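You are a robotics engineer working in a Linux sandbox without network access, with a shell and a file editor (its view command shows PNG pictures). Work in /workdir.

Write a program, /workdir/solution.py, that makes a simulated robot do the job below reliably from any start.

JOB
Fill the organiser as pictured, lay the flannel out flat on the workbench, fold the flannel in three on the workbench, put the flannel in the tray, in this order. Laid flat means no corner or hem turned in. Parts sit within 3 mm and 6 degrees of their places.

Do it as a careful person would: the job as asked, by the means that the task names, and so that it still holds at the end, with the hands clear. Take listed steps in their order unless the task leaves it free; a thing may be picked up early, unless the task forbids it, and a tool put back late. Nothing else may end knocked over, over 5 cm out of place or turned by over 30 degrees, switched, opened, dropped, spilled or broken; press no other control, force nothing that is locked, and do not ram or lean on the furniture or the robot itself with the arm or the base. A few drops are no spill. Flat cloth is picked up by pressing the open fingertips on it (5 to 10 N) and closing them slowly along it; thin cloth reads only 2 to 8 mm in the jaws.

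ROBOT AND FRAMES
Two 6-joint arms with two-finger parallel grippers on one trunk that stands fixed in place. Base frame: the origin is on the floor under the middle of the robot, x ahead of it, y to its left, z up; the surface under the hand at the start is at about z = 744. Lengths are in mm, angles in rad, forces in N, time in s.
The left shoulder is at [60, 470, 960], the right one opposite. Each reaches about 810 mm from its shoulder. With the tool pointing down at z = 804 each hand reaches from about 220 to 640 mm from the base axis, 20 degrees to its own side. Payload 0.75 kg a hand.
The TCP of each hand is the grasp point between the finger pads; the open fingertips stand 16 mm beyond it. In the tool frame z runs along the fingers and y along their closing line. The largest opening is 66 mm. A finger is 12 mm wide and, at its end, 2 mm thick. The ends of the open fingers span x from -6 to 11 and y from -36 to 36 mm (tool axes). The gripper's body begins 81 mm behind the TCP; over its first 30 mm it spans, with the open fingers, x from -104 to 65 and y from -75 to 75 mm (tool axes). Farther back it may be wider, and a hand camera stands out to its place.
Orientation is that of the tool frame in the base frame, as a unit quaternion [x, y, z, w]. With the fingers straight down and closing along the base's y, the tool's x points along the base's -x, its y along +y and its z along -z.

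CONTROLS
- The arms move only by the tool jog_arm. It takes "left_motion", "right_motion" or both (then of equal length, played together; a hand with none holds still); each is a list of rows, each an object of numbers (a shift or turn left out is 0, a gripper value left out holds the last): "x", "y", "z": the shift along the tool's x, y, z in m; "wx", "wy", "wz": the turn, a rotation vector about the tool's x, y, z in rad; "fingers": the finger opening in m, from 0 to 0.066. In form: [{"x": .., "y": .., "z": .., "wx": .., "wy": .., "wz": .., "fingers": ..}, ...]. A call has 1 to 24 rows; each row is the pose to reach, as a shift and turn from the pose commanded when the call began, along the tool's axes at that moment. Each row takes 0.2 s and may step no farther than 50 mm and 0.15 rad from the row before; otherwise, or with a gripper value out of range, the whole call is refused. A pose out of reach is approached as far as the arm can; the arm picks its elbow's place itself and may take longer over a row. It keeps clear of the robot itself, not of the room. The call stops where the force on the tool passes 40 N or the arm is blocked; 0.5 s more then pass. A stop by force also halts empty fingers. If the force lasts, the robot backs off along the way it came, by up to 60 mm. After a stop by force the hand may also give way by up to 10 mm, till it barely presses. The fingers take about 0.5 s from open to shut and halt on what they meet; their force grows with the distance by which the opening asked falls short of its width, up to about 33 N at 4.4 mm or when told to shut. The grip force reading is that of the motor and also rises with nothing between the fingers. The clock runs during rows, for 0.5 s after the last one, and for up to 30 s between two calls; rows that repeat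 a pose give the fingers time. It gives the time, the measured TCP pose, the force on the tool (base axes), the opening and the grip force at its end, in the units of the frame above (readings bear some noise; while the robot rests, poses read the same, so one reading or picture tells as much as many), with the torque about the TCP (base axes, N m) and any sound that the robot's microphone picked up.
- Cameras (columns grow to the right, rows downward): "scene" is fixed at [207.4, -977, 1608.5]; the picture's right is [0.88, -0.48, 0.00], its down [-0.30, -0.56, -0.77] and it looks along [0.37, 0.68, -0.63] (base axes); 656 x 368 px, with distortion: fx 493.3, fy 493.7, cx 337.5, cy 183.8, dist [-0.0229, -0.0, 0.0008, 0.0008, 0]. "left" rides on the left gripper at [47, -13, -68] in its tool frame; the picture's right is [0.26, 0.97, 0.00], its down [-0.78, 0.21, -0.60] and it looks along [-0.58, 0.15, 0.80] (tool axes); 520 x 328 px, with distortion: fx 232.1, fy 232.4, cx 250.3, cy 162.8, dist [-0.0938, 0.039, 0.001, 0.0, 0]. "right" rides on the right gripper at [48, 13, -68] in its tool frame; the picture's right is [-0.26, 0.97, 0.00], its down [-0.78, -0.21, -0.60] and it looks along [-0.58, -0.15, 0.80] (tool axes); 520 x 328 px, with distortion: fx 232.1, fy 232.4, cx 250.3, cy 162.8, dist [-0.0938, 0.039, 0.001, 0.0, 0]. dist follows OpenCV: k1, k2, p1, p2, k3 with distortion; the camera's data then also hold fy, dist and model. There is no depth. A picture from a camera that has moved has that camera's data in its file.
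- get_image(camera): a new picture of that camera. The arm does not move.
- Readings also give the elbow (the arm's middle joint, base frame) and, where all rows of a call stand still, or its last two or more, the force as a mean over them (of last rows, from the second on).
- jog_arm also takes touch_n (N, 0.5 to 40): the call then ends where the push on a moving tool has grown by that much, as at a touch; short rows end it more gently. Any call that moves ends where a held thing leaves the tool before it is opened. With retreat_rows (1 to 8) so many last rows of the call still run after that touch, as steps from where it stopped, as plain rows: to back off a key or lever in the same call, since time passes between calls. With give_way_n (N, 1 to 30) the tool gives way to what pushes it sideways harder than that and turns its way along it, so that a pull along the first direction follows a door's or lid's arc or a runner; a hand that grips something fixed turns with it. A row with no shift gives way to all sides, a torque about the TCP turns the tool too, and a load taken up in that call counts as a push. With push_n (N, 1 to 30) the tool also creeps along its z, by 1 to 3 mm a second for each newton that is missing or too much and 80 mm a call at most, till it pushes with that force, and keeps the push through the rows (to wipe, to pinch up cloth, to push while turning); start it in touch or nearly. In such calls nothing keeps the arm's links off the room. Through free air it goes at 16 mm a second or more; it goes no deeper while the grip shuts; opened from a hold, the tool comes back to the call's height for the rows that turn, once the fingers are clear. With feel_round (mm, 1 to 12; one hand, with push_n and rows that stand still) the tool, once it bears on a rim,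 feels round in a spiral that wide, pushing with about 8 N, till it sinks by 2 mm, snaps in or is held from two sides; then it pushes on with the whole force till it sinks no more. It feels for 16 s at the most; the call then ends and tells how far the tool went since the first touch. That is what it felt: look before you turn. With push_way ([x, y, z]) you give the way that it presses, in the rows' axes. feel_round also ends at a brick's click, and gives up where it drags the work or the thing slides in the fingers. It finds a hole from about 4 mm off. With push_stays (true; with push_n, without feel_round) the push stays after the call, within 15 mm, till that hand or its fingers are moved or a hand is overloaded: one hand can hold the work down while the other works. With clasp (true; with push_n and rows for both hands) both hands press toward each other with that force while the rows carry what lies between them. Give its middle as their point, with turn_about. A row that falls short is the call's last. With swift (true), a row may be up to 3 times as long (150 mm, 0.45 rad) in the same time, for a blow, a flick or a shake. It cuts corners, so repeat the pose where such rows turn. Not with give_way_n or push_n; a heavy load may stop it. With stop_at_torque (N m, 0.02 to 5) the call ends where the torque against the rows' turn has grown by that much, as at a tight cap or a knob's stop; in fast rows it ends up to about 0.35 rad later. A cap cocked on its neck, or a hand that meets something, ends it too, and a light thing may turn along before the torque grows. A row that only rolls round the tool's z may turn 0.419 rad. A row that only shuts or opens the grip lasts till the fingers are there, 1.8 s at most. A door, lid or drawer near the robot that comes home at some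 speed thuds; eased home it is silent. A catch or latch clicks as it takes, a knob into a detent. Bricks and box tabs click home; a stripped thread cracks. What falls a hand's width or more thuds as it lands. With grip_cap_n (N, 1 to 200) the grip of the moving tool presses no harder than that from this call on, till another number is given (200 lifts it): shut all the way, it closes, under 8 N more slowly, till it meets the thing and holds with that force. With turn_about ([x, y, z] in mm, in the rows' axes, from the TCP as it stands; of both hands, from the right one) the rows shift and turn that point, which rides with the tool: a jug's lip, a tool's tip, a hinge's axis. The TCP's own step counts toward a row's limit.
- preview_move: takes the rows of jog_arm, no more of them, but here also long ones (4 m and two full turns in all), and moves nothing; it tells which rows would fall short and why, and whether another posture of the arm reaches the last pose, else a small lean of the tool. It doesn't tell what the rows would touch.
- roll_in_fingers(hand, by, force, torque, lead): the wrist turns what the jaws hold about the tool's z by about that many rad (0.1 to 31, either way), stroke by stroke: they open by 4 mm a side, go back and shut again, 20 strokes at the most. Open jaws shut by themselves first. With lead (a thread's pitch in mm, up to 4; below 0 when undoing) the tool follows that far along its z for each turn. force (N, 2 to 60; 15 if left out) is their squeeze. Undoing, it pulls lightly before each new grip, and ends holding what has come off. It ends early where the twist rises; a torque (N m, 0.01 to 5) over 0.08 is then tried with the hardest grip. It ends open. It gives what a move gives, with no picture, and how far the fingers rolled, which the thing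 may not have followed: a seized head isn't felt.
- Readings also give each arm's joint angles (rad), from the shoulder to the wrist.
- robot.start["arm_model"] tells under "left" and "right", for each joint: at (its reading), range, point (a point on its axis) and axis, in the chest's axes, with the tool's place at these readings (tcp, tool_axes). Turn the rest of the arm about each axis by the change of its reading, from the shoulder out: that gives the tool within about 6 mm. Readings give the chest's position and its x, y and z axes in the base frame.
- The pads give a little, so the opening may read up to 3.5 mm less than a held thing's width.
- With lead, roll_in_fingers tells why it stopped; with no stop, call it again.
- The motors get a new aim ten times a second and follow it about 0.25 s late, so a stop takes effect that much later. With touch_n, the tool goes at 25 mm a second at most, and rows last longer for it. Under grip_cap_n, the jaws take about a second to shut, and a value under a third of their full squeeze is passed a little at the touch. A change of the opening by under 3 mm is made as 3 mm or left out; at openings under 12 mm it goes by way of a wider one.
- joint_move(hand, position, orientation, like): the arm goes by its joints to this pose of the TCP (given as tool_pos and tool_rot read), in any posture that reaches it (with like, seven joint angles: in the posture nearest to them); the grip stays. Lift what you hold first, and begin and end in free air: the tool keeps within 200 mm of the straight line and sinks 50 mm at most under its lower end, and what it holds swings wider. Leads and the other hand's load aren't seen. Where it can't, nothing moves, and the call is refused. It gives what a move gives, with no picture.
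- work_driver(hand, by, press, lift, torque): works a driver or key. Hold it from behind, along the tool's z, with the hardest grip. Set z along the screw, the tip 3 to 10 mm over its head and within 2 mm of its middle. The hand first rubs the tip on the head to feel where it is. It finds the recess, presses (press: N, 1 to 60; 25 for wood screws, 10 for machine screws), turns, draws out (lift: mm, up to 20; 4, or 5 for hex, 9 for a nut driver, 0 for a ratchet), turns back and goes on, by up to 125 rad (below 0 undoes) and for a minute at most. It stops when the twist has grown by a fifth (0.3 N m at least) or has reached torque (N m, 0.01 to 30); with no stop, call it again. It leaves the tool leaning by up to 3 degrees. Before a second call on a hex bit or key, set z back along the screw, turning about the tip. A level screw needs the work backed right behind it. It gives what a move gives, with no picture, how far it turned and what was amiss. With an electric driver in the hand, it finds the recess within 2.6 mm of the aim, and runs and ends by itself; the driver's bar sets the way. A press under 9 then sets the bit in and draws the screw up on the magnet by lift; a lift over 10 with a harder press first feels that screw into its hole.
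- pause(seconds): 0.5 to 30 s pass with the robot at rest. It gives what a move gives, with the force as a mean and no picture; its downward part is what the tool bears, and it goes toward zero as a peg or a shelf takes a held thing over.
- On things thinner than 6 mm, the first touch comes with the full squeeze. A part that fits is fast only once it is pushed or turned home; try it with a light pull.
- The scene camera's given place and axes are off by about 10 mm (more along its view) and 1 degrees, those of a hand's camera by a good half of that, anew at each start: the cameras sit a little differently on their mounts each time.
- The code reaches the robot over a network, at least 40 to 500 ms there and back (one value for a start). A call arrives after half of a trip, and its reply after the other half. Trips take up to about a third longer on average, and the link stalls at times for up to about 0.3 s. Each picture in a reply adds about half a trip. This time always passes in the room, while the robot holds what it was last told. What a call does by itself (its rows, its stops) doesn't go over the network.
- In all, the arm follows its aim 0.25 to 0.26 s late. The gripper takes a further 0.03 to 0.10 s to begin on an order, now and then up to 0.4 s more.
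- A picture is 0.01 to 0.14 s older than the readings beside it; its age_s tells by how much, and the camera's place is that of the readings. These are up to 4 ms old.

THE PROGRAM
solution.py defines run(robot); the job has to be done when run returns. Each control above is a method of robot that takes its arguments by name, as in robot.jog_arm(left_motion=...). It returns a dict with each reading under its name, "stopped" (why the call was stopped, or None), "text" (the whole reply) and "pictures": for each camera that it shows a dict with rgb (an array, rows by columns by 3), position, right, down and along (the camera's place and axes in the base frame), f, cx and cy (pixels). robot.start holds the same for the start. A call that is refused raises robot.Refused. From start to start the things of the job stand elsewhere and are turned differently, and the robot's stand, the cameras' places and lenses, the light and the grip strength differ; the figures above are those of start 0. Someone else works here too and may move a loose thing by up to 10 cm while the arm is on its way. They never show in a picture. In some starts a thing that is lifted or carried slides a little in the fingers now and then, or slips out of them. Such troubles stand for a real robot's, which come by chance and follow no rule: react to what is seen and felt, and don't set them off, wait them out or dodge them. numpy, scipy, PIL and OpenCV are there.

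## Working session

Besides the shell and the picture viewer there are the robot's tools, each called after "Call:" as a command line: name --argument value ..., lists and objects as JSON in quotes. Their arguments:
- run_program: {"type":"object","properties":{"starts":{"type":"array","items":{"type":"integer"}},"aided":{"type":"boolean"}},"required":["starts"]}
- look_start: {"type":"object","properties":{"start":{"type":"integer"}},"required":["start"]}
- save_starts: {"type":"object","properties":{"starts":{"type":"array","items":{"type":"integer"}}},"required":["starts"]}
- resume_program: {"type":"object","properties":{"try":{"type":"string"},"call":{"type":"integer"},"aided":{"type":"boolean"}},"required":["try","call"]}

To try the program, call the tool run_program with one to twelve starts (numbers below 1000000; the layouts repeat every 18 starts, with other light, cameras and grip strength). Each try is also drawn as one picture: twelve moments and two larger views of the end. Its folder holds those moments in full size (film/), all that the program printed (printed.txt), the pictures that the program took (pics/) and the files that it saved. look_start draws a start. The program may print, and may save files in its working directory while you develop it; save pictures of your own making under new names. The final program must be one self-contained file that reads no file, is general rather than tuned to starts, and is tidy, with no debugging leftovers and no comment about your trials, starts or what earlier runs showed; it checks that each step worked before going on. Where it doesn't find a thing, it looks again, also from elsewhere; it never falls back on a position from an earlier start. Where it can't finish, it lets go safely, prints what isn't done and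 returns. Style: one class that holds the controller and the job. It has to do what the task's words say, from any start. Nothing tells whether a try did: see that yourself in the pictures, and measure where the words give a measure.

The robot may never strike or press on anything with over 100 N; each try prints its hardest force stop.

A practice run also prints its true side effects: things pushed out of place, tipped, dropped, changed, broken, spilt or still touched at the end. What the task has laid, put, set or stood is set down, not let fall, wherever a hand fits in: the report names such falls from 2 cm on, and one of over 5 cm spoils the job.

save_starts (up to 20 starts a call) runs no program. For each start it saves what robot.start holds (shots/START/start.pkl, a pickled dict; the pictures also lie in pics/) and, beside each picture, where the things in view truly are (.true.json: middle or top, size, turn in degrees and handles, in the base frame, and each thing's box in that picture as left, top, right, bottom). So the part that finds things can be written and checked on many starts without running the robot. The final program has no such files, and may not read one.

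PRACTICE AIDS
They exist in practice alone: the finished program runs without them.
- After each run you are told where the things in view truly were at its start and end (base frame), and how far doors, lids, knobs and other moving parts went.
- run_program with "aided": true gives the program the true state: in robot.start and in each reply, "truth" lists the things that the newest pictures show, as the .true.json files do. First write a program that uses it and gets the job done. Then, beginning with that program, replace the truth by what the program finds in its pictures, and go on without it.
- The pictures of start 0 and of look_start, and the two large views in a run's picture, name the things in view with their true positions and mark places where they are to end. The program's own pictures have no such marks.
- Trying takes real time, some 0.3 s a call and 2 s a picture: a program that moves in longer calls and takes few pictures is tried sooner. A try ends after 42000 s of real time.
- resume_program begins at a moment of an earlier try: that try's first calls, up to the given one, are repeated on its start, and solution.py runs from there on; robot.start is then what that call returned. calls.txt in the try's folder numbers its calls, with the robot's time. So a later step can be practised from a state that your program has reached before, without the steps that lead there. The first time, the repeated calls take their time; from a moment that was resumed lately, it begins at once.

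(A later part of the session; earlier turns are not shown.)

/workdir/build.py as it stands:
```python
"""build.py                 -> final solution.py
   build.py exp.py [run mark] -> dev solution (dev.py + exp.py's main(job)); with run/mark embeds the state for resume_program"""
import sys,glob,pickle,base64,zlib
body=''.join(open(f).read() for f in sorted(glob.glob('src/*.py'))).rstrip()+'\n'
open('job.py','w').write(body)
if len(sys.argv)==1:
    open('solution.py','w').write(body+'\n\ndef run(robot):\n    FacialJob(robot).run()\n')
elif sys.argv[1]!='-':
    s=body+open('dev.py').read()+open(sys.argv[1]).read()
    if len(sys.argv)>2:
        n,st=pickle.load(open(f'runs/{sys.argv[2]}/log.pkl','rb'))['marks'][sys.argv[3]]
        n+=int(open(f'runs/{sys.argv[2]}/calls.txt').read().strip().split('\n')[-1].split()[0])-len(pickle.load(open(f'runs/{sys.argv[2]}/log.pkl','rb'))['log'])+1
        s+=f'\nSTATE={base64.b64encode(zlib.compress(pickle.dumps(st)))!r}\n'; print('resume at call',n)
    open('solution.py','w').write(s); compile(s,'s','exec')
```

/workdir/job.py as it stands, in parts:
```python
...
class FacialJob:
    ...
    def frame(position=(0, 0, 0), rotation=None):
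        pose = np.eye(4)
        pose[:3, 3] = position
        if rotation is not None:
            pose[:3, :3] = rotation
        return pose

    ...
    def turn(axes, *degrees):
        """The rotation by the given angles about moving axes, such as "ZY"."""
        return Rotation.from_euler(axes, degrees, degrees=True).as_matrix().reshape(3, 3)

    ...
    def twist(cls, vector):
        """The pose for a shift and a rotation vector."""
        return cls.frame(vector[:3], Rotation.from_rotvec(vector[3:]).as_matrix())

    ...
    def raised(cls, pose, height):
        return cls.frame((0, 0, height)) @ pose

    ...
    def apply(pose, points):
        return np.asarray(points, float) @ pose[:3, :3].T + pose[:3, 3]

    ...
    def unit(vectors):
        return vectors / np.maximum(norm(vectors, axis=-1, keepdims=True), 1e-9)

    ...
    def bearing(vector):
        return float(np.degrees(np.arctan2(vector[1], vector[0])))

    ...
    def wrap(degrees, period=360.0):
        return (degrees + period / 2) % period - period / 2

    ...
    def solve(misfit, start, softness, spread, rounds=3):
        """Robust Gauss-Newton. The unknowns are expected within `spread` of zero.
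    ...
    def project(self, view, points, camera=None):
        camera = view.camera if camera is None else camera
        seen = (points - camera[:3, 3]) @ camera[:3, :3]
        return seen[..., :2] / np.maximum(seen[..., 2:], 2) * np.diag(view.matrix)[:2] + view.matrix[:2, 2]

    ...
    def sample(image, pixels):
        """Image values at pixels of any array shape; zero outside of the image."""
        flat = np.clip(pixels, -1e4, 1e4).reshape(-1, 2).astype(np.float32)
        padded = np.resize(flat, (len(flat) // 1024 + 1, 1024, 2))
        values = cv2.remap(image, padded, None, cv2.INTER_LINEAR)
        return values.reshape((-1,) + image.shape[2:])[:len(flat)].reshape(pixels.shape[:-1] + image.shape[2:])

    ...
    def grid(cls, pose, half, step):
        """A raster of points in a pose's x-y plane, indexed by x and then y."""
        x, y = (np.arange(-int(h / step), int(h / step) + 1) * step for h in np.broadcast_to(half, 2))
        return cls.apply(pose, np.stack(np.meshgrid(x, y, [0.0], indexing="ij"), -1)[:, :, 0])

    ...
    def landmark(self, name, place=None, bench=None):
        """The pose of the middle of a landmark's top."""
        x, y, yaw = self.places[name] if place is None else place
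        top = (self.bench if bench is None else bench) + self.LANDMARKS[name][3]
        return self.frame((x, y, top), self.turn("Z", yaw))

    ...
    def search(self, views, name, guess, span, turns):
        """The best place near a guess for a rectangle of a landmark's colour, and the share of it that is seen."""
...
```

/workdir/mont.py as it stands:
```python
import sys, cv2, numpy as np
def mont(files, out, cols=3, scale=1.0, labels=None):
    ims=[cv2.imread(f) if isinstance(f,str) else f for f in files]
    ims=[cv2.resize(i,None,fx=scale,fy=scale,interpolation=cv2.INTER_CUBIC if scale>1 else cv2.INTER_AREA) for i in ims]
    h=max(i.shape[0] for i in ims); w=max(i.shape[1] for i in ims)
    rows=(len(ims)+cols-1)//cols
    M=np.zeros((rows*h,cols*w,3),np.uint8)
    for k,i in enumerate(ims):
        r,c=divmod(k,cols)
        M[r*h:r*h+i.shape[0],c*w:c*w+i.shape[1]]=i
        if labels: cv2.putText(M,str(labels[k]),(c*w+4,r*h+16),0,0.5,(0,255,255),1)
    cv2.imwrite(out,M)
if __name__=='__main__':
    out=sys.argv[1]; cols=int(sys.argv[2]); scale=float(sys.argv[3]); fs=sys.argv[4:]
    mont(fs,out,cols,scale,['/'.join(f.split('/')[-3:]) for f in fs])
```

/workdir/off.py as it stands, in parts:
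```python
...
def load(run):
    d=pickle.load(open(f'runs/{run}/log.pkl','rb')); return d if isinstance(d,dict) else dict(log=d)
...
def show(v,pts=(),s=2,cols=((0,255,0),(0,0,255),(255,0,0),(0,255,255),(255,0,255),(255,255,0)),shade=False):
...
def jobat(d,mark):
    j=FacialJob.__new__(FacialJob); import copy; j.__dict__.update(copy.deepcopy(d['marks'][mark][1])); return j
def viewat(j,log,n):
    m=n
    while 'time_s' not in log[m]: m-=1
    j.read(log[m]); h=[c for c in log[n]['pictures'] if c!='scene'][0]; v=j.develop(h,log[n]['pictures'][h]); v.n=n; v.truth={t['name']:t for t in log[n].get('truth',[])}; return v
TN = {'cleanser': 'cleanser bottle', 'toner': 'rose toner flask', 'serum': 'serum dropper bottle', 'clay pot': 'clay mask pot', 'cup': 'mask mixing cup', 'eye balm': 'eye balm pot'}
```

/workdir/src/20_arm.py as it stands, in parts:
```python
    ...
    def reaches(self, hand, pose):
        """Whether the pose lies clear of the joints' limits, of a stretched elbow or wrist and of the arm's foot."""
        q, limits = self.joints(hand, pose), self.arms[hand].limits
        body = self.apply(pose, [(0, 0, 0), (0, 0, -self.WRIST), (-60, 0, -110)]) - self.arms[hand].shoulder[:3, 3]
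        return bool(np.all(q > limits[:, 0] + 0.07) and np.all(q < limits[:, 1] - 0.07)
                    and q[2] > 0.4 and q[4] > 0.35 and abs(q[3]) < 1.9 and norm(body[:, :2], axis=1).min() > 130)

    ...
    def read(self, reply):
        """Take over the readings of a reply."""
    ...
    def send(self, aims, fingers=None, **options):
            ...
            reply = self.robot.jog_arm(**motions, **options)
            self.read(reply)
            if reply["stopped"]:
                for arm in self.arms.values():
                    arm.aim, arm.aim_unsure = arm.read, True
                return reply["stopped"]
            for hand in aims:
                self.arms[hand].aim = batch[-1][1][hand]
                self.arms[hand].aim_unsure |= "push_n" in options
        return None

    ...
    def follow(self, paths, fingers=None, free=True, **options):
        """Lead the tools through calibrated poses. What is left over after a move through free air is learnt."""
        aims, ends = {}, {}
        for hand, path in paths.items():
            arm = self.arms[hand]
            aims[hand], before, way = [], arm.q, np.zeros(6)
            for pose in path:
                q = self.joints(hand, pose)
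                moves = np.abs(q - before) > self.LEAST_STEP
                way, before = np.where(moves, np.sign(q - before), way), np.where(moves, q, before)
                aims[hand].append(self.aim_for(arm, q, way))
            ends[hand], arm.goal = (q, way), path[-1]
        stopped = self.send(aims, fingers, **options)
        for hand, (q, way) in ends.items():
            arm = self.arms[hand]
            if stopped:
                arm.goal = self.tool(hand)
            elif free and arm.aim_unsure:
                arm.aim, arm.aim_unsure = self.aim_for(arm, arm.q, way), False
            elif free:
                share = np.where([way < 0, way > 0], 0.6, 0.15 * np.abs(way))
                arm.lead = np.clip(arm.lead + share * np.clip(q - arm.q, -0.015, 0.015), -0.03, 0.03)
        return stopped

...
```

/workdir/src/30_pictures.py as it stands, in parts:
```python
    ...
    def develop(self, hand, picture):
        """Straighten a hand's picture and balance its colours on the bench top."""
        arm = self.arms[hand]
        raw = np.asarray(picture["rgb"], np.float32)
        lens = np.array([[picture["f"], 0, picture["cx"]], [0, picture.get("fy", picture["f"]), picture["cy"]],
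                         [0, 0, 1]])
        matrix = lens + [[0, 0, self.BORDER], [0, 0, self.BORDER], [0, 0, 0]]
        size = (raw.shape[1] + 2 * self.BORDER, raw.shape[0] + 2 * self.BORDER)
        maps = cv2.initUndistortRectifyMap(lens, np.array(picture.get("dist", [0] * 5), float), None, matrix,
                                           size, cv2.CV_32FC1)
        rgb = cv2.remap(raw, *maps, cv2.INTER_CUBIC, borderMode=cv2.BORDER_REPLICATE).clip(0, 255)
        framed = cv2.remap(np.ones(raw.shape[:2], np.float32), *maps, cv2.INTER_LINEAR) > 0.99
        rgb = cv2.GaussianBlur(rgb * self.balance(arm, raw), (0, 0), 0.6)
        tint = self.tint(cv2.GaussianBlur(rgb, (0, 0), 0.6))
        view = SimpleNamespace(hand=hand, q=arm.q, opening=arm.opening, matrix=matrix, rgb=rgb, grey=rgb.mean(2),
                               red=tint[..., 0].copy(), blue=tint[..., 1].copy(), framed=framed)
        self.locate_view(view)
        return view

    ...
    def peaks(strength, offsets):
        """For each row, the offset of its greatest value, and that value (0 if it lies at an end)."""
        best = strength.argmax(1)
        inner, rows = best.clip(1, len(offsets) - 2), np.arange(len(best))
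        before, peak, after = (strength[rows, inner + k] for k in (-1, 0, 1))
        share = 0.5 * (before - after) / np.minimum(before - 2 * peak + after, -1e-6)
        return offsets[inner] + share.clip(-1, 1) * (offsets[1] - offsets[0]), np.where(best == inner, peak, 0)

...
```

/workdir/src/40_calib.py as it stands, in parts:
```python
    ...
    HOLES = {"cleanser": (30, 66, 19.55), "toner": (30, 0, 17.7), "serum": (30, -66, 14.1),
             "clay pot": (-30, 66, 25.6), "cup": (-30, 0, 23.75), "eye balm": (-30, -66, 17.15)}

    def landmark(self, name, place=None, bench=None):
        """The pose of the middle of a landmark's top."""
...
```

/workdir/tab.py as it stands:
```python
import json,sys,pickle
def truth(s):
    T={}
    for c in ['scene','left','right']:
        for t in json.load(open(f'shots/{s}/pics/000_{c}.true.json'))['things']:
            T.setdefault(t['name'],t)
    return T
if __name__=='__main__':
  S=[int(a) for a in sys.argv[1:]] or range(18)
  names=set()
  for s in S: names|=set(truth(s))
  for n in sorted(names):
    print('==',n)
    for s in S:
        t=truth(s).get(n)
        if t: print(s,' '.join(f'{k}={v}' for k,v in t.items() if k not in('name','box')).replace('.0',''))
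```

```bash
cd /workdir && python3 - <<'E'
p='src/20_arm.py'; s=open(p).read()
s=s.replace('''aim_unsure |= "push_n" in options''','''aim_unsure |= "out of reach" in reply["text"]''')
s=s.replace("elif free and arm.aim_unsure:","elif free and (arm.aim_unsure or np.abs(q - arm.q).max() > 0.025):")
s=s.replace("and q[2] > 0.4 and","and 0.4 < q[2] < 2.62 and").replace(".min() > 130)",".min() > 150)").replace(", (-60, 0, -110)])",", (-30, 0, -110)])")
open(p,'w').write(s)
E
cat > src/50_parts.py <<'E'

    # ------------------------------------------------------------------ seeing the parts

    # Each part as a stack of coloured sections, each a list of rings (height, radius), from the foot up.
    SHAPES = {
        "cleanser": {"white": [(0, 17.8), (1.5, 19), (66, 19), (70, 15)], "lilac": [(70, 11.5), (87, 11.5), (88, 10.5)]},
        "toner": {"pink": [(0, 16), (1, 17), (65, 17), (66, 16)], "gold": [(66, 10.5), (83, 10.5), (84, 9.5)]},
        "serum": {"amber": [(0, 12.5), (1.5, 13.5), (45, 13.5), (48, 11)], "gold": [(48, 9), (60, 9)],
                  "black": [(60, 5.8), (76, 5.8), (78, 4)]},
        "clay pot": {"green": [(0, 24), (1.5, 25), (33, 25)], "white": [(33, 25.5), (45, 25.5), (46, 24.5)]},
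        "cup": {"teal": [(0, 21), (41, 25.6), (42, 25.2)]},
        "eye balm": {"blue": [(0, 15.5), (1.5, 16.5), (31, 16.5)], "mirror": [(31, 17), (41, 17), (42, 16)]},
    }
    SQUARE = "pink"
E
python3 build.py - && cat > ds.py <<'E'
"""cached developed views of the 020 runs"""
from off import *
import os,glob
def tomine(j,T):
    o=T['facial organiser']; return j.landmark('organiser')@inv(j.frame((*o['centre'][:2],o['foot_top_z'][1]),j.turn('Z',o['yaw']+90)))
def get(run):
    d=load(run); L=d['log']; j=jobat(d,'surveyed'); j.__dict__.setdefault('parts',{}); T={t['name']:t for r in L for t in r.get('truth',[])}
    n0=d['marks']['surveyed'][0]
    V={k:[viewat(j,L,n) for n in ns if n] for k,ns in d['keep'][0].items()}
    V['survey']=[viewat(j,L,n) for n in range(1,n0+1) if L[n].get('pictures')]
    M=tomine(j,T); P={}
    for k,n in TN.items():
        t=T[n]; P[k]=NS(c=j.apply(M,t['centre']),tilt=t['tilt'],yaw=t['yaw']+90+j.bearing(M[:,0]),h=t['size'][2])
        P[k].pose=j.frame((*P[k].c[:2],j.bench+8),j.turn('Z',P[k].yaw))
    return j,V,P,T,M
RUNS=[r[5:] for r in sorted(glob.glob('runs/020*'))]
E
cat > t10.py <<'E'
from ds import *
import collections
A=collections.defaultdict(list)
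LAB={'cleanser':(22,66),'toner':(20,63),'serum':(14,46),'clay pot':(10,33),'eye balm':(8,31),'cup':(0,0)}
for run in RUNS:
    j,V,P,T,M=get(run); B=collections.defaultdict(list)
    def add(key,v,W):
        px=j.project(v,W); ok=j.sample(v.clear,px)>.99
        B[key].append(np.c_[j.sample(v.red,px),j.sample(v.blue,px),j.sample(v.grey,px)][ok])
    for k,p in P.items():
        if p.tilt: continue
        for v in V[k]:
            eye=j.apply(inv(p.pose),v.camera[:3,3]); b=np.arctan2(eye[1],eye[0])
            for i,(c,R) in enumerate(j.SHAPES[k].items()):
                R=np.array(R); a,z=np.meshgrid(b+np.linspace(-.8,.8,12),np.linspace(R[0,0]+4,R[-1,0]-4,14)); a=a.ravel(); z=z.ravel(); r=np.interp(z,*R.T)
                if c=='pink': r=r/np.maximum(abs(np.cos(a)),abs(np.sin(a)))
                W=j.apply(p.pose,np.c_[r*np.cos(a),r*np.sin(a),z]); lo,hi=LAB[k]; lab=(i==0)&(z>lo-2)&(z<hi+2)&((np.cos(a)<.2)|(k=='toner'))
                if (~lab).any(): add(k[:3]+' '+c,v,W[~lab])
                lab=(i==0)&(z>lo+4)&(z<hi-4)&(np.cos(a)<-.85)
                if lab.any(): add(k[:3]+' label',v,W[lab])
            add(k[:3]+' top',v,j.grid(j.raised(p.pose,p.h),max(R[-1,1]*.5,1.5),1.5).reshape(-1,3))
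    for v in V['over']:
        add('board',v,j.grid(j.landmark('board')@j.frame((-60,0,0)),(90,110),9).reshape(-1,3)); add('wood',v,j.grid(j.landmark('organiser'),(60,100),9).reshape(-1,3))
    for k in B: A[k].append(np.concatenate(B[k]))
for k in sorted(A):
    a=np.concatenate(A[k]); m=np.array([np.median(x,0) for x in A[k] if len(x)])
    print('%-11s'%k,*['%s(%d..%d)'%(np.percentile(a[:,i],[5,25,50,75,95]).round().astype(int),m[:,i].min(),m[:,i].max()) for i in range(3)])
E
python3 t10.py
```

```text
board       [-9 -4 -3 -2 15](-4..-2) [-3  3  4  5  8](2..4) [ 80 122 141 157 215](133..152)
cla green   [-59 -52 -45 -36 -19](-53..-34) [-57 -49 -43 -33 -15](-48..-38) [ 51  70  80  89 102](67..91)
cla label   [-4 -1  0  1  2](0..0) [-6 -3 -1  0  2](-2..0) [ 99 126 141 152 170](113..165)
cla top     [-4 -2 -1 -1  1](-4..0) [-3  0  2  2  3](-2..2) [206 217 225 232 245](206..236)
cla white   [-16  -5  -2  -1   0](-2..-1) [-13  -2   0   2   3](0..1) [122 144 156 169 185](143..167)
cle label   [-1 -1  0  0  3](0..2) [-3 -2 -1 -1  2](-2..0) [139 158 168 177 192](157..179)
cle lilac   [17 19 21 23 25](19..23) [31 35 37 40 43](34..40) [100 111 118 125 134](110..126)
cle top     [12 15 17 19 20](16..18) [24 29 33 36 38](30..35) [151 160 168 184 194](161..180)
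cle white   [-2 -1  0  1  2](0..0) [-1  0  1  2  3](0..2) [119 142 159 172 184](144..168)
cup teal    [-128 -117 -104  -87  -46](-111..-95) [-2  3  5  7 10](3..7) [43 58 69 76 89](62..74)
cup top     [-159 -150 -143 -134 -110](-148..-137) [ 5  7  9 11 13](7..11) [23 34 43 53 72](40..46)
eye blue    [-55 -43 -28 -14   7](-41..6) [-11  37  56  68  83](-9..69) [ 51  71  83  98 131](64..124)
eye label   [-4 -1  1  2  5](0..3) [-3 -1  1  4 14](-1..1) [109 132 142 154 170](134..163)
eye mirror  [-7 -3  1  5  7](-2..5) [-14  -9   0   6  11](-8..4) [ 97 118 137 151 172](116..146)
eye top     [-4 -2 -2  0  1](-2..0) [0 3 4 5 7](2..5) [ 75  89  94 144 241](88..97)
ser amber   [ 9 23 33 43 52](29..34) [-20 -12  -7  -2   3](-8..-4) [29 36 42 50 63](34..49)
ser black   [ 0  5 10 16 25](5..14) [-44 -22  -7   1   6](-15..1) [12 14 16 19 35](13..20)
ser gold    [20 25 28 33 47](25..34) [-76 -67 -63 -58 -46](-67..-60) [42 50 56 63 76](48..60)
ser label   [-1 -1  0  1  3](0..3) [-3 -2 -1  0  1](-2..0) [111 133 150 166 181](126..173)
ser top     [-4 -2  0  1  6](-3..2) [-2  0  2  3  6](0..5) [37 41 47 53 64](37..54)
ton gold    [38 43 47 51 58](45..48) [-62 -56 -51 -45 -31](-54..-47) [ 76  86  93  99 109](86..96)
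ton label   [-1  1  2  3  7](0..2) [-5 -3 -2 -1  2](-4..-1) [122 147 168 183 193](132..182)
ton pink    [16 30 39 44 49](34..44) [ 4 10 14 18 22](11..19) [ 78 102 117 128 144](97..124)
ton top     [-4  6 14 15 16](13..14) [-58 -47 -44 -32   3](-47..-42) [102 125 141 194 229](125..147)
wood        [ 9 13 14 17 32](11..15) [-67 -33 -29 -26 -24](-29..-26) [ 61 122 163 174 186](160..167)
```

```bash
cd /workdir
cat >> src/50_parts.py <<'E'
    # The range of each colour in red tint, blue tint and grey.
    COLOURS = {"white": ((-4.5, 4), (-7, 4.5), (105, 300)), "lilac": ((9, 32), (18, 52), (60, 300)),
               "pink": ((20, 90), (1, 30), (62, 300)), "gold": ((8, 80), (-130, -36), (30, 300)),
               "amber": ((14, 130), (-42, 12), (12, 85)), "black": ((-25, 30), (-30, 20), (-50, 66)),
               "green": ((-110, -14), (-110, -16), (25, 300)), "teal": ((-400, -42), (-15, 26), (5, 300)),
               "blue": ((-150, -7), (26, 250), (15, 300)), "flannel": ((10, 60), (20, 110), (25, 300)),
               "bench": ((2, 11), (-22, -9), (110, 225))}
    # Each label's lower and upper edge and half of the angle that it spans.
    LABELS = {"cleanser": (24, 65, 80), "toner": (22, 61, 39), "serum": (16, 45, 76), "clay pot": (12, 31, 76),
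              "eye balm": (10, 29, 76)}

    def hue(self, view, colour):
        """From -1 to 1, how much each pixel has a colour; a mirror has none."""
        if colour not in view.hues:
            margins = [np.minimum(channel - low, high - channel) / min((high - low) / 4, softness)
                       for channel, (low, high), softness
                       in zip((view.red, view.blue, view.grey), self.COLOURS.get(colour, ()), (7, 7, 14))]
            view.hues[colour] = np.clip(np.min(margins or [0 * view.grey], axis=0), -1, 1)
        return view.hues[colour]

    def around(self, colour, angles, heights, radii):
        """Points round a section of a part, and the level directions in which they face."""
        angles, heights, radii = np.broadcast_arrays(np.radians(angles), heights, radii)
        rim = facing = np.stack([np.cos(angles), np.sin(angles), 0 * angles], -1)
        if colour == self.SQUARE:
            rim = rim / norm(rim, 24, axis=-1, keepdims=True)
            facing = self.unit(rim ** 23)
        return rim * radii[..., None] + heights[..., None] * [0, 0, 1], facing

    def skin(self, name, sunk=0):
        """Points spread over a part as (colours, weight, points, normals); labels may be anywhere round it."""
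        patches, sections = [], list(self.SHAPES[name].items())
        shares, angles = (np.arange(36) + 0.5) / 36, np.arange(36) * 137.5
        for (colour, rings), above in itertools.zip_longest(sections, sections[1:]):
            heights, radii = np.array(rings, float).T
            low, high = max(heights[0], sunk), heights[-1]
            if heights[0] == 0 and name in self.LABELS:
                edge = max(self.LABELS[name][0], sunk)
                bands = [((colour,), low, edge), ((colour, "white"), edge, high)]
            else:
                bands = [((colour,), low, high)]
            for colours, low, high in bands:
                z = low + shares * (high - low)
                patches.append((colours, 2 * radii.max() * (high - low),
                                *self.around(colour, angles, z, np.interp(z, heights, radii))))
            for z, inner, outer, way in [(high, above[1][0][1] if above else 0, radii[-1], 1),
                                         (0, 0, radii[0] * (heights[0] == 0), -1)]:
                if outer > inner:
                    points = self.around(colour, angles, z, np.sqrt(inner ** 2 + shares * (outer ** 2 - inner ** 2)))[0]
                    patches.append(((colour,), outer ** 2 - inner ** 2, points, np.tile([0.0, 0, way], (36, 1))))
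        return [patch for patch in patches if patch[0] != ("mirror",)]

    def match(self, views, name, poses, sunk=0):
        """For each pose, from -1 to 1, how well the pictures show the part's colours where it would be."""
        total, count = np.zeros((2, len(poses)))
        turns = poses[:, :3, :3].transpose(0, 2, 1)
        for colours, weight, points, normals in self.skin(name, sunk):
            points, normals = points @ turns + poses[:, None, :3, 3], normals @ turns
            weight = weight * (0.3 if "white" in colours else 1)
            for view in views:
                pixels = self.project(view, points)
                facing = np.maximum((self.unit(view.camera[:3, 3] - points) * normals).sum(-1), 0) * weight
                likeness = np.max([self.sample(self.hue(view, colour), pixels) - 0.7 * k
                                   for k, colour in enumerate(colours)], axis=0)
                clear = self.sample(view.clear, pixels)
                total += (facing * clear * likeness).sum(1)
                count += (facing * (0.3 + 0.7 * clear)).sum(1)
        return total / count

    def support(self, points):
        """The height of the surface under points."""
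        height = np.full(points.shape[:-1], self.bench)
        for name in ("board", "organiser"):
            top = self.landmark(name)
            height[(np.abs(self.apply(inv(top), points)[..., :2]) < self.LANDMARKS[name][:2]).all(-1)] = top[2, 3]
        return height

    def size(self, name):
        """A part's height and its greatest radius."""
        return np.concatenate(list(self.SHAPES[name].values())).max(0)

    def climb(self, views, name, pose, spread, rounds=5, sunk=0):
        """Improve a pose by trying random changes about the part's middle. Gives the pose and its match."""
        middle, random = self.frame((0, 0, self.size(name)[0] / 2)), np.random.default_rng(0)
        for shrink in 0.62 ** np.arange(rounds):
            changes = np.r_[np.zeros((1, 6)), random.normal(size=(160, 6)) * spread * shrink]
            poses = np.tile(pose @ middle, (len(changes), 1, 1))
            poses[:, :3, 3] += changes[:, :3]
            poses[:, :3, :3] = Rotation.from_rotvec(changes[:, 3:]).as_matrix() @ pose[:3, :3]
            poses = poses @ inv(middle)
            scores = self.match(views, name, poses, sunk)
            pose = poses[scores.argmax()]
        return pose, scores.max()

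    def seek(self, views, name, near, span):
        """Search round a point for a part, however it stands or lies. Gives the best pose and its match."""
        height, radius = self.size(name)
        colour, rings = next(item for item in self.SHAPES[name].items() if item[0] != "white")
        level = (rings[0][0] + rings[-1][0]) / 2
        images = [cv2.GaussianBlur(np.maximum(self.hue(view, colour), 0) * view.clear, (0, 0), 5) ** 0.5
                  for view in views]
        spots = self.grid(self.frame(near), span, 5).reshape(-1, 3)
        found = []
        for tilt, rise, headings in [(0, level, range(0, 90, 22)), (90, radius, range(0, 360, 15)),
                                     (180, height - level, [0])]:
            spots[:, 2] = self.support(spots) + rise
            votes = sum(self.sample(image, self.project(view, spots)) for view, image in zip(views, images))
            tried = []
            for _ in range(60):
                seed = spots[votes.argmax()]
                votes[norm(spots - seed, axis=1) < 9] = -1
                tried += [self.frame(seed, self.turn("ZY", heading, tilt)) @ self.frame((0, 0, -level))
                          for heading in headings]
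            pose = tried[self.match(views, name, np.array(tried)).argmax()]
            pose = self.climb(views, name, pose, np.array([6, 6, 1, 0, 0, 0.2]), 3)[0]
            pose, score = self.climb(views, name, pose, np.array([2.5, 2.5, 2.5, 0.14, 0.14, 0.14]))
            found.append((pose, score - 0.04 * tilt / 90))
        return max(found, key=lambda item: item[1])

    def hull(self, view, name, pose, colour, sunk=0):
        """The corners of the outline of a part's section in a picture: in the part's frame, and as pixels."""
        heights, radii = np.array(self.SHAPES[name][colour], float).T
        shown = np.maximum(heights, sunk)[:, None]
        points = self.around(colour, np.arange(0, 360, 3), shown, np.interp(shown, heights, radii))[0].reshape(-1, 3)
        pixels = self.project(view, self.apply(pose, points)).clip(-1e4, 1e4)
        corners = cv2.convexHull(pixels.astype(np.float32), returnPoints=False)[:, 0]
        return points[corners], pixels[corners]

    def uncovered(self, view, covers):
        """The clear pixels of a picture, less those of the given (name, pose, colour) sections."""
        hidden = np.zeros(view.clear.shape, np.uint8)
        for name, pose, colour in covers:
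            pixels = self.hull(view, name, pose, colour, self.sunk(name))[1]
            cv2.fillConvexPoly(hidden, np.round(pixels).astype(np.int32), 1)
        return view.clear * (1 - cv2.dilate(hidden, np.ones((3, 3), np.uint8)))

    def sunk(self, name):
        return self.HOLE_DEPTH * (name in self.seated)

    def in_front(self, view, name, pose):
        """The sections of other parts that stand nearer to the camera than a part at this pose."""
        return [(other, place, colour) for other, place in self.parts.items() for colour in self.SHAPES[other]
                if other != name and norm((place - view.camera)[:2, 3]) < norm((pose - view.camera)[:2, 3])]

    def trace(self, view, name, pose, reach):
        """Find a part's edges within so many pixels of where they are expected.

        Gives rows of (point in the part's frame, pixel found, normal), and how many were looked for.
        """
        rows, count = [], 0
        eye = self.apply(inv(pose), view.camera[:3, 3])[2]
        order = sorted(self.SHAPES[name].items(), key=lambda item: max(item[1][0][0] - eye, eye - item[1][-1][0]))
        covers = self.in_front(view, name, pose)
        offsets = np.arange(-reach - 2, reach + 2.1, 0.5)
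        for colour, _ in order:
            clear = self.uncovered(view, covers)
            covers.append((name, pose, colour))
            corners = np.concatenate(self.hull(view, name, pose, colour, self.sunk(name)), axis=1)
            sides = np.roll(corners, -1, 0) - corners
            marks = np.r_[0, np.cumsum(norm(sides[:, 3:], axis=1))]
            shares, k = np.modf(np.interp(np.arange(0, marks[-1], 2.0), marks, np.arange(len(marks))))
            k = k.astype(int) % len(corners)
            points = corners[k, :3] + sides[k, :3] * shares[:, None]
            pixels, normals = self.project(view, self.apply(pose, points)), self.unit(sides[k, :2:-1] * [1, -1])
            lines = pixels[:, None] + normals[:, None] * offsets[:, None]
            rgb, hue, usable = (self.sample(image, lines) for image in (view.rgb, self.hue(view, colour), clear))
            strength = (norm(rgb[:, 4:-2] - rgb[:, 2:-4], axis=-1) * (usable[:, 3:-3] > 0.99))
            liking = np.clip(0.3 + 0.5 * (hue[:, :-6] - hue[:, 6:]), 0, 1) / (1 + (offsets[3:-3] / reach) ** 2)
            nearby = np.abs(np.arange(strength.shape[1]) - (np.sqrt(strength) * liking).argmax(1)[:, None]) <= 2
            found, rise = self.peaks(strength * nearby, offsets[3:-3])
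            in_view = usable[:, np.abs(offsets) <= 1.5].min(1) > 0.99
            rows.append(np.c_[points, pixels + normals * found[:, None], normals][in_view & (rise > 5)])
            count += in_view.sum()
        return np.concatenate(rows), count

    def refine(self, views, name, pose, spread, reaches=(5, 3, 2, 2), pivot=None):
        """Fit a part's outline to pictures, by shifts and turns of about `spread` in the pivot's frame.

        Gives the pose and the share of the outline that fits.
        """
        pivot = self.frame(pose[:3, 3]) if pivot is None else pivot
        change, spread = np.zeros(6), np.maximum(spread, 1e-5)

        def moved(x):
            return pivot @ self.twist(x) @ inv(pivot) @ pose

        def misfit(x):
            place = moved(x)
            return np.concatenate([((self.project(view, self.apply(place, rows[:, :3])) - rows[:, 3:5])
                                    * rows[:, 5:]).sum(1) for view, (rows, _) in zip(views, traces)]) / reach

        for reach in reaches:
            traces = [self.trace(view, name, moved(change), reach) for view in views]
            change = self.solve(misfit, change, 0.3, spread)[0]
        return moved(change), (np.abs(misfit(change)) * reach < 1).sum() / (sum(count for _, count in traces) + 10)
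E
python3 - <<'E'
p='src/30_pictures.py'; s=open(p).read()
s=s.replace("framed=framed)","framed=framed, hues={})")
open(p,'w').write(s)
p='src/40_calib.py'; s=open(p).read()
s=s.replace('''(-30, -66, 17.15)}
''','''(-30, -66, 17.15)}
    HOLE_DEPTH = 16.0
''')
open(p,'w').write(s)
E
python3 build.py - && cat >> off.py <<'E'
def crop(j,v,name,pose,half=45,s=3,reach=2):
    pts=[j.hull(v,name,pose,c,j.sunk(name))[1] for c in j.SHAPES[name]]; rows,_=j.trace(v,name,pose,reach)
    im=show(v,[j.project(v,j.apply(pose,rows[:,:3])),rows[:,3:5]],s); c=j.project(v,j.apply(pose,[0,0,j.size(name)[0]/2]))
    return cv2.getRectSubPix(im,(2*half*s,2*half*s),tuple(np.round(c*s)+.5))
E
cat > t11.py <<'E'
from ds import *
ims=[]
for run in RUNS:
    j,V,P,T,M=get(run); t=time.time(); o=run[4:]
    for k,p in P.items():
        pose,sc=j.seek(V['over'],k,j.landmark('board')[:3,3],300); j.parts[k]=pose; p.sc=sc; p.e=norm(j.apply(pose,[0,0,p.h/2])-p.c)
    print(o,'%.1fs'%(time.time()-t))
    for k,p in P.items():
        pose,sh=j.refine(V[k],k,j.parts[k],[5,5,5,.2,.2,.2]); j.parts[k]=pose
        each=[j.refine([v],k,pose,[2,2,0,0,0,0],(3,2)) for v in V[k]]
        print('  %-8s m%.2f e%.1f share %.2f'%(k,p.sc,p.e,sh),j.apply(pose,[0,0,p.h/2])-p.c,'tilt %.0f/%.0f'%(np.degrees(np.arccos(pose[2,2])),p.tilt),*['%.1f(%.2f)'%(norm((e-pose)[:2,3]),s) for e,s in each],'%.0f'%j.wrap(j.bearing(pose[:,0])-p.yaw,90) if k=='toner' else '')
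        if run[-2:] in sys.argv[1:]: ims+=[crop(j,v,k,e) for v,(e,_) in zip(V[k],each)]
    pickle.dump(j.parts,open(f'tmp/{run}.parts','wb'))
if ims: mont(ims,'tmp/a.png',6)
E
python3 t11.py 18
```

```text
start18 3.1s
  cleanser m0.79 e1.7 share 0.89 [-1.4  1.4  0.7] tilt 0/0 0.3(0.92) 0.2(0.84) 0.5(0.89) 
  toner    m0.28 e3.0 share 0.78 [ 0.9  1.2 -0.7] tilt 89/90 0.4(0.75) 0.2(0.75) 0.6(0.83) 41
  serum    m-0.05 e3.6 share 0.85 [-0.3  0.7 -0. ] tilt 0/0 0.3(0.88) 0.4(0.83) 0.1(0.81) 
  clay pot m0.57 e7.4 share 0.82 [-1.   1.4  0.9] tilt 1/0 0.3(0.82) 0.5(0.66) 0.0(0.90) 
  cup      m0.59 e2.9 share 0.83 [-1.   0.5  0.5] tilt 1/0 0.0(0.72) 0.4(0.83) 0.3(0.81) 
  eye balm m0.41 e6.1 share 0.78 [ 0.3  2.  -0.2] tilt 1/0 0.2(0.75) 0.1(0.76) 0.4(0.71) 
start19 3.0s
  cleanser m0.59 e2.3 share 0.88 [-0.6 -0.1  1.2] tilt 0/0 0.4(0.92) 0.4(0.86) 0.5(0.92) 
  toner    m0.24 e1.2 share 0.88 [-0.1  0.1 -0.1] tilt 0/0 0.4(0.88) 0.1(0.85) 0.1(0.85) 1
  serum    m0.01 e1.0 share 0.88 [-0.4  0.  -1. ] tilt 90/90 0.2(0.90) 0.3(0.81) 
  clay pot m0.71 e3.6 share 0.86 [ 0.7 -0.7  0.8] tilt 0/0 0.2(0.83) 0.2(0.75) 0.1(0.84) 
  cup      m0.89 e4.5 share 0.88 [-0.2 -0.3 -0.5] tilt 0/0 0.6(0.84) 0.4(0.86) 0.2(0.88) 
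  eye balm m0.09 e6.9 share 0.42 [ 3.9 -0.2  0.5] tilt 12/0 1.2(0.42) 0.3(0.28) 0.5(0.59) 
start21 2.9s
  cleanser m0.35 e576.5 share 0.16 [ 249.7 -521.4   -2.5] tilt 58/90 0.0(0.00) 0.1(0.18) 0.0(0.00) 
  toner    m0.18 e2.2 share 0.83 [-1.6 -0.7  0.6] tilt 0/0 0.1(0.82) 0.4(0.88) 0.3(0.81) -0
  serum    m0.02 e3.4 share 0.88 [-0.5 -1.1  0.6] tilt 0/0 0.3(0.91) 0.3(0.82) 0.2(0.85) 
  clay pot m0.44 e4.0 share 0.89 [-0.9 -2.7  1.3] tilt 0/0 0.3(0.78) 0.2(0.89) 0.5(0.84) 
  cup      m0.89 e3.9 share 0.91 [-0.4 -2.2  0.6] tilt 1/0 0.4(0.87) 0.3(0.86) 0.1(0.88) 
  eye balm m0.20 e2.8 share 0.80 [-1.4 -1.1  0. ] tilt 1/0 0.1(0.78) 0.2(0.74) 0.3(0.70) 
start23 2.9s
  cleanser m0.77 e2.8 share 0.95 [ 0.6 -0.7  0.7] tilt 0/0 0.3(0.90) 0.3(0.91) 0.1(0.89) 
  toner    m0.32 e1.6 share 0.83 [-0.6 -0.7 -0.8] tilt 0/0 0.3(0.86) 0.1(0.75) -1
  serum    m0.07 e4.4 share 0.89 [-0.4 -0.9  0.2] tilt 0/0 0.2(0.89) 0.2(0.85) 0.2(0.87) 
  clay pot m0.71 e5.2 share 0.85 [ 0.3 -1.8  0.5] tilt 0/0 0.3(0.75) 0.4(0.82) 0.2(0.90) 
  cup      m0.91 e9.5 share 0.56 [-0.1 -5.6 -2.8] tilt 11/0 0.5(0.53) 0.1(0.56) 1.7(0.53) 
  eye balm m0.08 e4.3 share 0.68 [-1.4 -2.7 -0.1] tilt 1/0 0.3(0.71) 0.2(0.76) 0.4(0.39) 
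start26 3.0s
  cleanser m0.63 e1.5 share 0.93 [-1.   0.4  0.7] tilt 0/0 0.1(0.89) 0.5(0.84) 0.6(0.90) 
  toner    m0.56 e8.4 share 0.60 [ 1.7  3.9 -2.3] tilt 100/90 0.9(0.65) 1.6(0.64) 35
  serum    m-0.01 e2.8 share 0.89 [-0.8  0.6  0.5] tilt 0/0 0.2(0.83) 0.4(0.87) 0.1(0.88) 
  clay pot m0.63 e4.5 share 0.82 [-0.7  1.3  0.7] tilt 1/0 0.3(0.83) 0.3(0.76) 0.5(0.77) 
  cup      m0.79 e7.6 share 0.59 [ 1.3 -2.1 -2.3] tilt 10/0 0.8(0.48) 0.0(0.64) 1.2(0.48) 
  eye balm m0.64 e3.0 share 0.79 [ 0.4  2.  -0.6] tilt 1/0 0.3(0.77) 0.3(0.71) 0.4(0.73) 
start27 3.0s
  cleanser m0.70 e1.5 share 0.88 [-0.4 -1.1  1.5] tilt 0/0 0.7(0.91) 0.2(0.89) 0.6(0.88) 
  toner    m0.22 e1.4 share 0.86 [ 0.1 -0.1  0.8] tilt 0/0 0.2(0.78) 0.5(0.80) 0.3(0.88) -0
  serum    m-0.02 e4.7 share 0.85 [-0.5 -0.9  0.7] tilt 0/0 0.1(0.90) 0.8(0.79) 0.3(0.84) 
  clay pot m0.30 e4.9 share 0.79 [-0.  -1.4  0.8] tilt 0/0 0.6(0.85) 0.1(0.72) 0.4(0.83) 
  cup      m0.70 e12.1 share 0.42 [ 0.8 -5.5 -3. ] tilt 37/23 1.2(0.40) 1.2(0.32) 1.7(0.50) 
  eye balm m-0.28 e4.2 share 0.71 [ 0.4 -1.1 -0.2] tilt 1/0 0.6(0.75) 1.0(0.70) 0.2(0.72) 
start33 3.0s
  cleanser m0.72 e1.4 share 0.94 [0.5 1.  1.3] tilt 0/0 0.1(0.91) 0.0(0.88) 0.5(0.91) 
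  toner    m0.36 e1.2 share 0.83 [ 0.3 -0.1  0.8] tilt 0/0 0.6(0.73) 0.1(0.86) 0.2(0.73) 0
  serum    m0.10 e2.3 share 0.90 [0.3 0.7 0.6] tilt 0/0 0.1(0.88) 0.2(0.84) 0.1(0.86) 
  clay pot m0.78 e6.7 share 0.86 [-0.  -0.1  1.3] tilt 0/0 0.2(0.86) 0.3(0.73) 0.2(0.88) 
  cup      m0.91 e5.0 share 0.56 [-0.6 -1.5  0.8] tilt 8/0 0.2(0.62) 0.6(0.55) 2.3(0.86) 
  eye balm m0.82 e9.9 share 0.33 [-4.3 -1.9  7.2] tilt 10/89 1.1(0.27) 0.9(0.38) 0.5(0.31) 
start34 3.1s
  cleanser m0.71 e2.4 share 0.93 [-0.1 -0.3  0.8] tilt 0/0 0.4(0.91) 0.2(0.91) 0.4(0.92) 
  toner    m0.47 e1.5 share 0.86 [1.1 0.1 0.5] tilt 0/0 0.3(0.90) 0.2(0.83) 0.4(0.79) -0
  serum    m0.06 e1.8 share 0.92 [-0.2 -0.2  0.1] tilt 0/0 0.4(0.89) 0.3(0.82) 0.1(0.87) 
  clay pot m0.71 e4.6 share 0.90 [ 0.  -0.4  1.1] tilt 0/0 0.2(0.79) 0.2(0.90) 0.2(0.82) 
  cup      m0.91 e3.1 share 0.84 [ 0.2 -0.7  0.6] tilt 1/0 0.3(0.81) 0.2(0.85) 0.2(0.87) 
  eye balm m0.12 e2.9 share 0.79 [ 1.2 -0.2 -0.2] tilt 1/0 0.1(0.72) 0.1(0.69) 0.2(0.80) 
```

View /workdir/tmp/a.png

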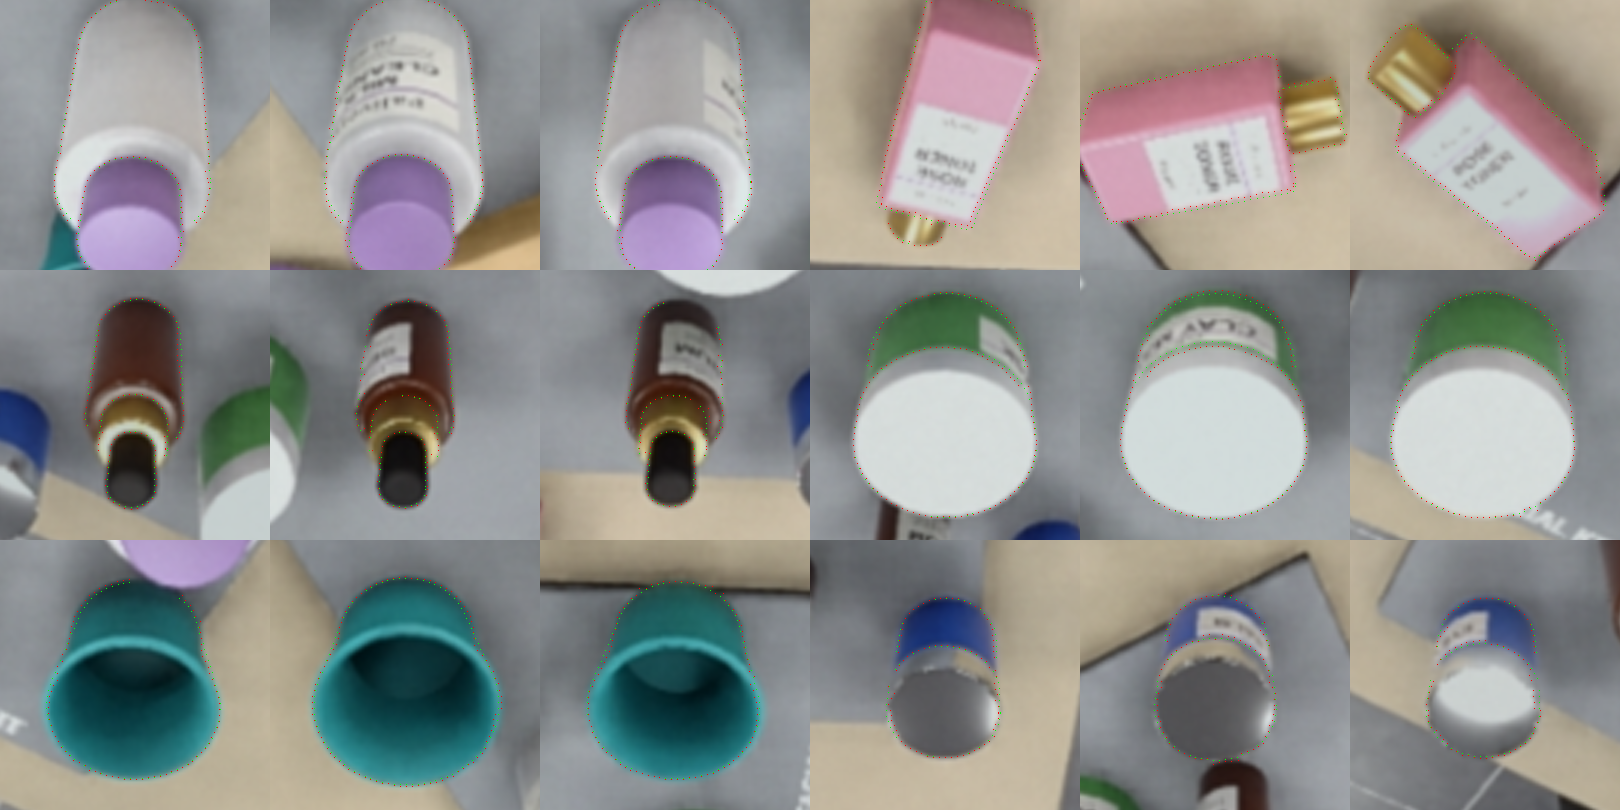

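```bash
cd /workdir && cat > sub.py <<'E'
"""sub(file, name, text): replace a method (or append it); rep(file, old, new)"""
import re,glob
def path(f): return glob.glob(f'src/{f}*.py')[0]
def sub(f,name,text):
    p=path(f); s=open(p).read(); m=re.search(r'(    @\w+\n)?    def %s\(.*?(?=\n\n    (?:def |@|# |[A-Z_]+ =)|\Z)'%name,s,re.S); text=text.strip('\n')
    if m: s=(s[:m.start()]+text+s[m.end():]) if text else s[:m.start()].rstrip('\n')+s[m.end():]
    else: s=s.rstrip('\n')+'\n\n'+text
    open(p,'w').write(s.rstrip('\n')+'\n')
def rep(f,old,new):
    p=path(f); s=open(p).read(); assert s.count(old)>=1,(f,old); open(p,'w').write(s.replace(old,new))
def cut(f,a,b,new):
    p=path(f); s=open(p).read(); i=s.index(a); k=s.index(b,i); open(p,'w').write(s[:i]+new+s[k:])
E
python3 - <<'E'
from sub import *
cut('50','    # The range of each colour','    # Each label','''    # The range of each colour in the angle of its tint, the strength of its tint, and grey.
    COLOURS = {"white": ((-400, 400), (-8, 6.5), (105, 300)), "black": ((-400, 400), (-30, 35), (-50, 66)),
               "lilac": ((46, 78), (16, 54), (60, 300)), "pink": ((2, 40), (11, 90), (62, 300)),
               "gold": ((-85, -34), (36, 150), (30, 300)), "amber": ((-42, 14), (10, 150), (12, 90)),
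               "green": ((-160, -112), (18, 160), (25, 300)), "teal": ((160, 194), (36, 400), (5, 300)),
               "blue": ((96, 140), (22, 300), (15, 300)), "flannel": ((42, 84), (20, 140), (22, 300)),
               "bench": ((-84, -50), (9, 24), (110, 225))}
''')
sub('50','hue','''
    def hue(self, view, colour):
        """From -1 to 1, how much each pixel has a colour; a mirror has none."""
        if colour == "mirror":
            return np.zeros_like(view.grey)
        if colour not in view.hues:
            ranges = self.COLOURS[colour]
            middle = sum(ranges[0]) / 2
            angle = middle + self.wrap(np.degrees(np.arctan2(view.blue, view.red)) - middle)
            margins = [np.minimum(channel - low, high - channel) / min((high - low) / 4, 8)
                       for channel, (low, high) in zip((angle, np.hypot(view.red, view.blue), view.grey), ranges)]
            view.hues[colour] = np.clip(np.min(margins, axis=0), -1, 1)
        return view.hues[colour]
''')
rep('50','count += (facing * (0.3 + 0.7 * clear)).sum(1)','count += (facing * (0.6 + 0.4 * clear)).sum(1)')
sub('50','seek','''
    def candidates(self, views, name, near, span):
        """Likely poses of a part round a point: standing, lying, upside down and leaning."""
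        height, radius = self.size(name)
        colour, rings = next(item for item in self.SHAPES[name].items() if item[0] != "white")
        level = (rings[0][0] + rings[-1][0]) / 2
        images = [cv2.GaussianBlur(np.maximum(self.hue(view, colour), 0) * view.clear, (0, 0), 5) ** 0.5
                  for view in views]
        spots = self.grid(self.frame(near), span, 5).reshape(-1, 3)
        found = []
        for tilt, rise, headings in ([(0, level, range(0, 90, 22))]
                                     + [(90, radius, range(first, first + 60, 15)) for first in range(0, 360, 60)]
                                     + [(180, height - level, [0])]):
            spots[:, 2] = self.support(spots) + rise
            votes = sum(self.sample(image, self.project(view, spots)) for view, image in zip(views, images))
            turned = np.array([self.frame(rotation=self.turn("ZY", heading, tilt)) for heading in headings])
            tried = []
            for _ in range(40):
                seed = spots[votes.argmax()]
                votes[norm(spots - seed, axis=1) < 9] = -1
                tried += list(self.frame(seed) @ turned @ self.frame((0, 0, -level)))
            pose = tried[self.match(views, name, np.array(tried)).argmax()]
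            found.append(self.climb(views, name, pose, np.array([5, 5, 0, 0, 0, 0.15]), 3)[0])
        middle = self.frame((0, 0, height / 2))
        return found + [found[0] @ middle @ self.frame(rotation=self.turn("ZYZ", heading, 20, -heading)) @ inv(middle)
                        for heading in range(0, 360, 72)]

    def seek(self, views, name, near, span):
        """The pose of a part that fits the pictures best, and from 0 to 1 how well."""
        poses = self.candidates(views, name, near, span)
        scores = self.match(views, name, np.array(poses))
        fits = [self.refine(views, name, pose, self.ANY_WAY, (7, 5, 3, 2))
                for pose, score in zip(poses, scores) if score > scores.max() - 0.35]
        scores = self.match(views, name, np.array([pose for pose, _ in fits])) / 2 + [share for _, share in fits]
        return self.refine(views, name, fits[scores.argmax()][0], self.ANY_WAY)
''')
rep('50','    SQUARE = "pink"\n','    SQUARE = "pink"\n    ANY_WAY = (5, 5, 5, 0.2, 0.2, 0.2)\n')
rep('50','count += in_view.sum()','count += (0.2 + 0.8 * in_view).sum()')
E
python3 build.py - && cat > t11.py <<'E'
from ds import *
from multiprocessing import Pool
cv2.setNumThreads(1)
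def f(run):
    j,V,P,T,M=get(run); t=time.time(); o=run[4:]; tl=lambda pose:np.degrees(np.arccos(pose[2,2]))
    for k,p in P.items():
        pose,sc=j.seek(V['over'],k,j.landmark('board')[:3,3],300); j.parts[k]=pose; o+=' | %s s%.2f m%.2f e%.0f t%.0f'%(k[:3],sc,j.match(V['over'],k,pose[None])[0],norm(j.apply(pose,[0,0,p.h/2])-p.c),tl(pose)-p.tilt)
    o+=' %.0fs\n       '%(time.time()-t)
    for k,p in P.items():
        pose,sc=j.seek(V[k],k,j.apply(j.parts[k],[0,0,p.h/2]),40); j.parts[k]=pose; o+=' | %s s%.2f m%.2f e%.0f t%.0f'%(k[:3],sc,j.match(V[k],k,pose[None])[0],norm(j.apply(pose,[0,0,p.h/2])-p.c),tl(pose)-p.tilt)
    pickle.dump(j.parts,open(f'tmp/{run}.parts','wb')); return o.replace('0.','.')
print('\n'.join(Pool(2).map(f,RUNS)))
E
export OMP_NUM_THREADS=1 OPENBLAS_NUM_THREADS=1; python3 t11.py
```

```text
start18 | cle s.87 m.85 e3 t0 | ton s.68 m.37 e4 t6 | ser s.05 m-.01 e342 t85 | cla s.78 m.74 e3 t1 | cup s.64 m.43 e1 t2 | eye s.72 m.44 e2 t1 6s
        | cle s.87 m.89 e2 t0 | ton s.79 m.42 e2 t-1 | ser s.00 m.06 e359 t94 | cla s.80 m.77 e2 t0 | cup s.87 m.96 e1 t1 | eye s.71 m.50 e2 t0
start19 | cle s.89 m.77 e1 t0 | ton s.80 m.40 e1 t0 | ser s.79 m.19 e0 t1 | cla s.76 m.80 e2 t2 | cup s.85 m.84 e1 t1 | eye s.68 m.07 e1 t1 5s
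        | cle s.88 m.80 e1 t0 | ton s.87 m.54 e0 t0 | ser s.84 m.30 e1 t-0 | cla s.78 m.85 e1 t0 | cup s.87 m.95 e1 t0 | eye s.72 m.60 e2 t1
start21 | cle s.71 m.52 e3 t-1 | ton s.80 m.36 e3 t0 | ser s.74 m.05 e2 t0 | cla s.78 m.72 e3 t1 | cup s.85 m.82 e2 t2 | eye s.64 m.19 e2 t0 5s
        | cle s.82 m.81 e3 t-1 | ton s.84 m.46 e2 t0 | ser s.84 m.26 e1 t0 | cla s.83 m.78 e3 t1 | cup s.92 m.95 e2 t0 | eye s.73 m.54 e2 t0
start23 | cle s.89 m.85 e2 t0 | ton s.86 m.44 e1 t0 | ser s.75 m.13 e1 t0 | cla s.76 m.80 e3 t1 | cup s.84 m.79 e2 t1 | eye s.65 m.19 e2 t1 4s
        | cle s.93 m.87 e1 t0 | ton s.84 m.65 e1 t0 | ser s.86 m.30 e1 t0 | cla s.81 m.88 e2 t0 | cup s.87 m.96 e2 t0 | eye s.64 m.45 e3 t1
start26 | cle s.80 m.68 e1 t0 | ton s.78 m.48 e4 t-2 | ser s.76 m.00 e1 t0 | cla s.75 m.79 e1 t1 | cup s.80 m.68 e1 t1 | eye s.69 m.63 e3 t1 5s
        | cle s.92 m.84 e1 t0 | ton s.80 m.59 e2 t-0 | ser s.83 m.23 e1 t0 | cla s.76 m.84 e2 t1 | cup s.90 m.95 e1 t0 | eye s.72 m.64 e2 t1
start27 | cle s.76 m.75 e2 t0 | ton s.87 m.39 e1 t0 | ser s.72 m-.02 e1 t0 | cla s.81 m.48 e2 t2 | cup s.67 m.57 e4 t-0 | eye s.65 m-.06 e2 t2 5s
        | cle s.88 m.86 e2 t0 | ton s.87 m.44 e1 t0 | ser s.83 m.22 e1 t0 | cla s.74 m.56 e2 t0 | cup s.92 m.93 e2 t0 | eye s.66 m.59 e1 t1
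start33 | cle s.89 m.76 e3 t0 | ton s.79 m.45 e1 t0 | ser s.79 m.12 e2 t0 | cla s.77 m.82 e2 t0 | cup s.86 m.89 e2 t2 | eye s.71 m.65 e1 t-0 5s
        | cle s.92 m.89 e2 t0 | ton s.81 m.49 e1 t0 | ser s.87 m.33 e1 t0 | cla s.80 m.86 e1 t0 | cup s.86 m.96 e1 t1 | eye s.79 m.65 e1 t-1
start34 | cle s.84 m.81 e2 t0 | ton s.78 m.52 e1 t0 | ser s.75 m.06 e1 t1 | cla s.77 m.83 e1 t1 | cup s.87 m.84 e1 t1 | eye s.70 m.29 e1 t1 4s
        | cle s.89 m.86 e1 t0 | ton s.84 m.48 e1 t0 | ser s.85 m.31 e0 t0 | cla s.85 m.84 e1 t0 | cup s.87 m.97 e1 t1 | eye s.71 m.71 e1 t1
```

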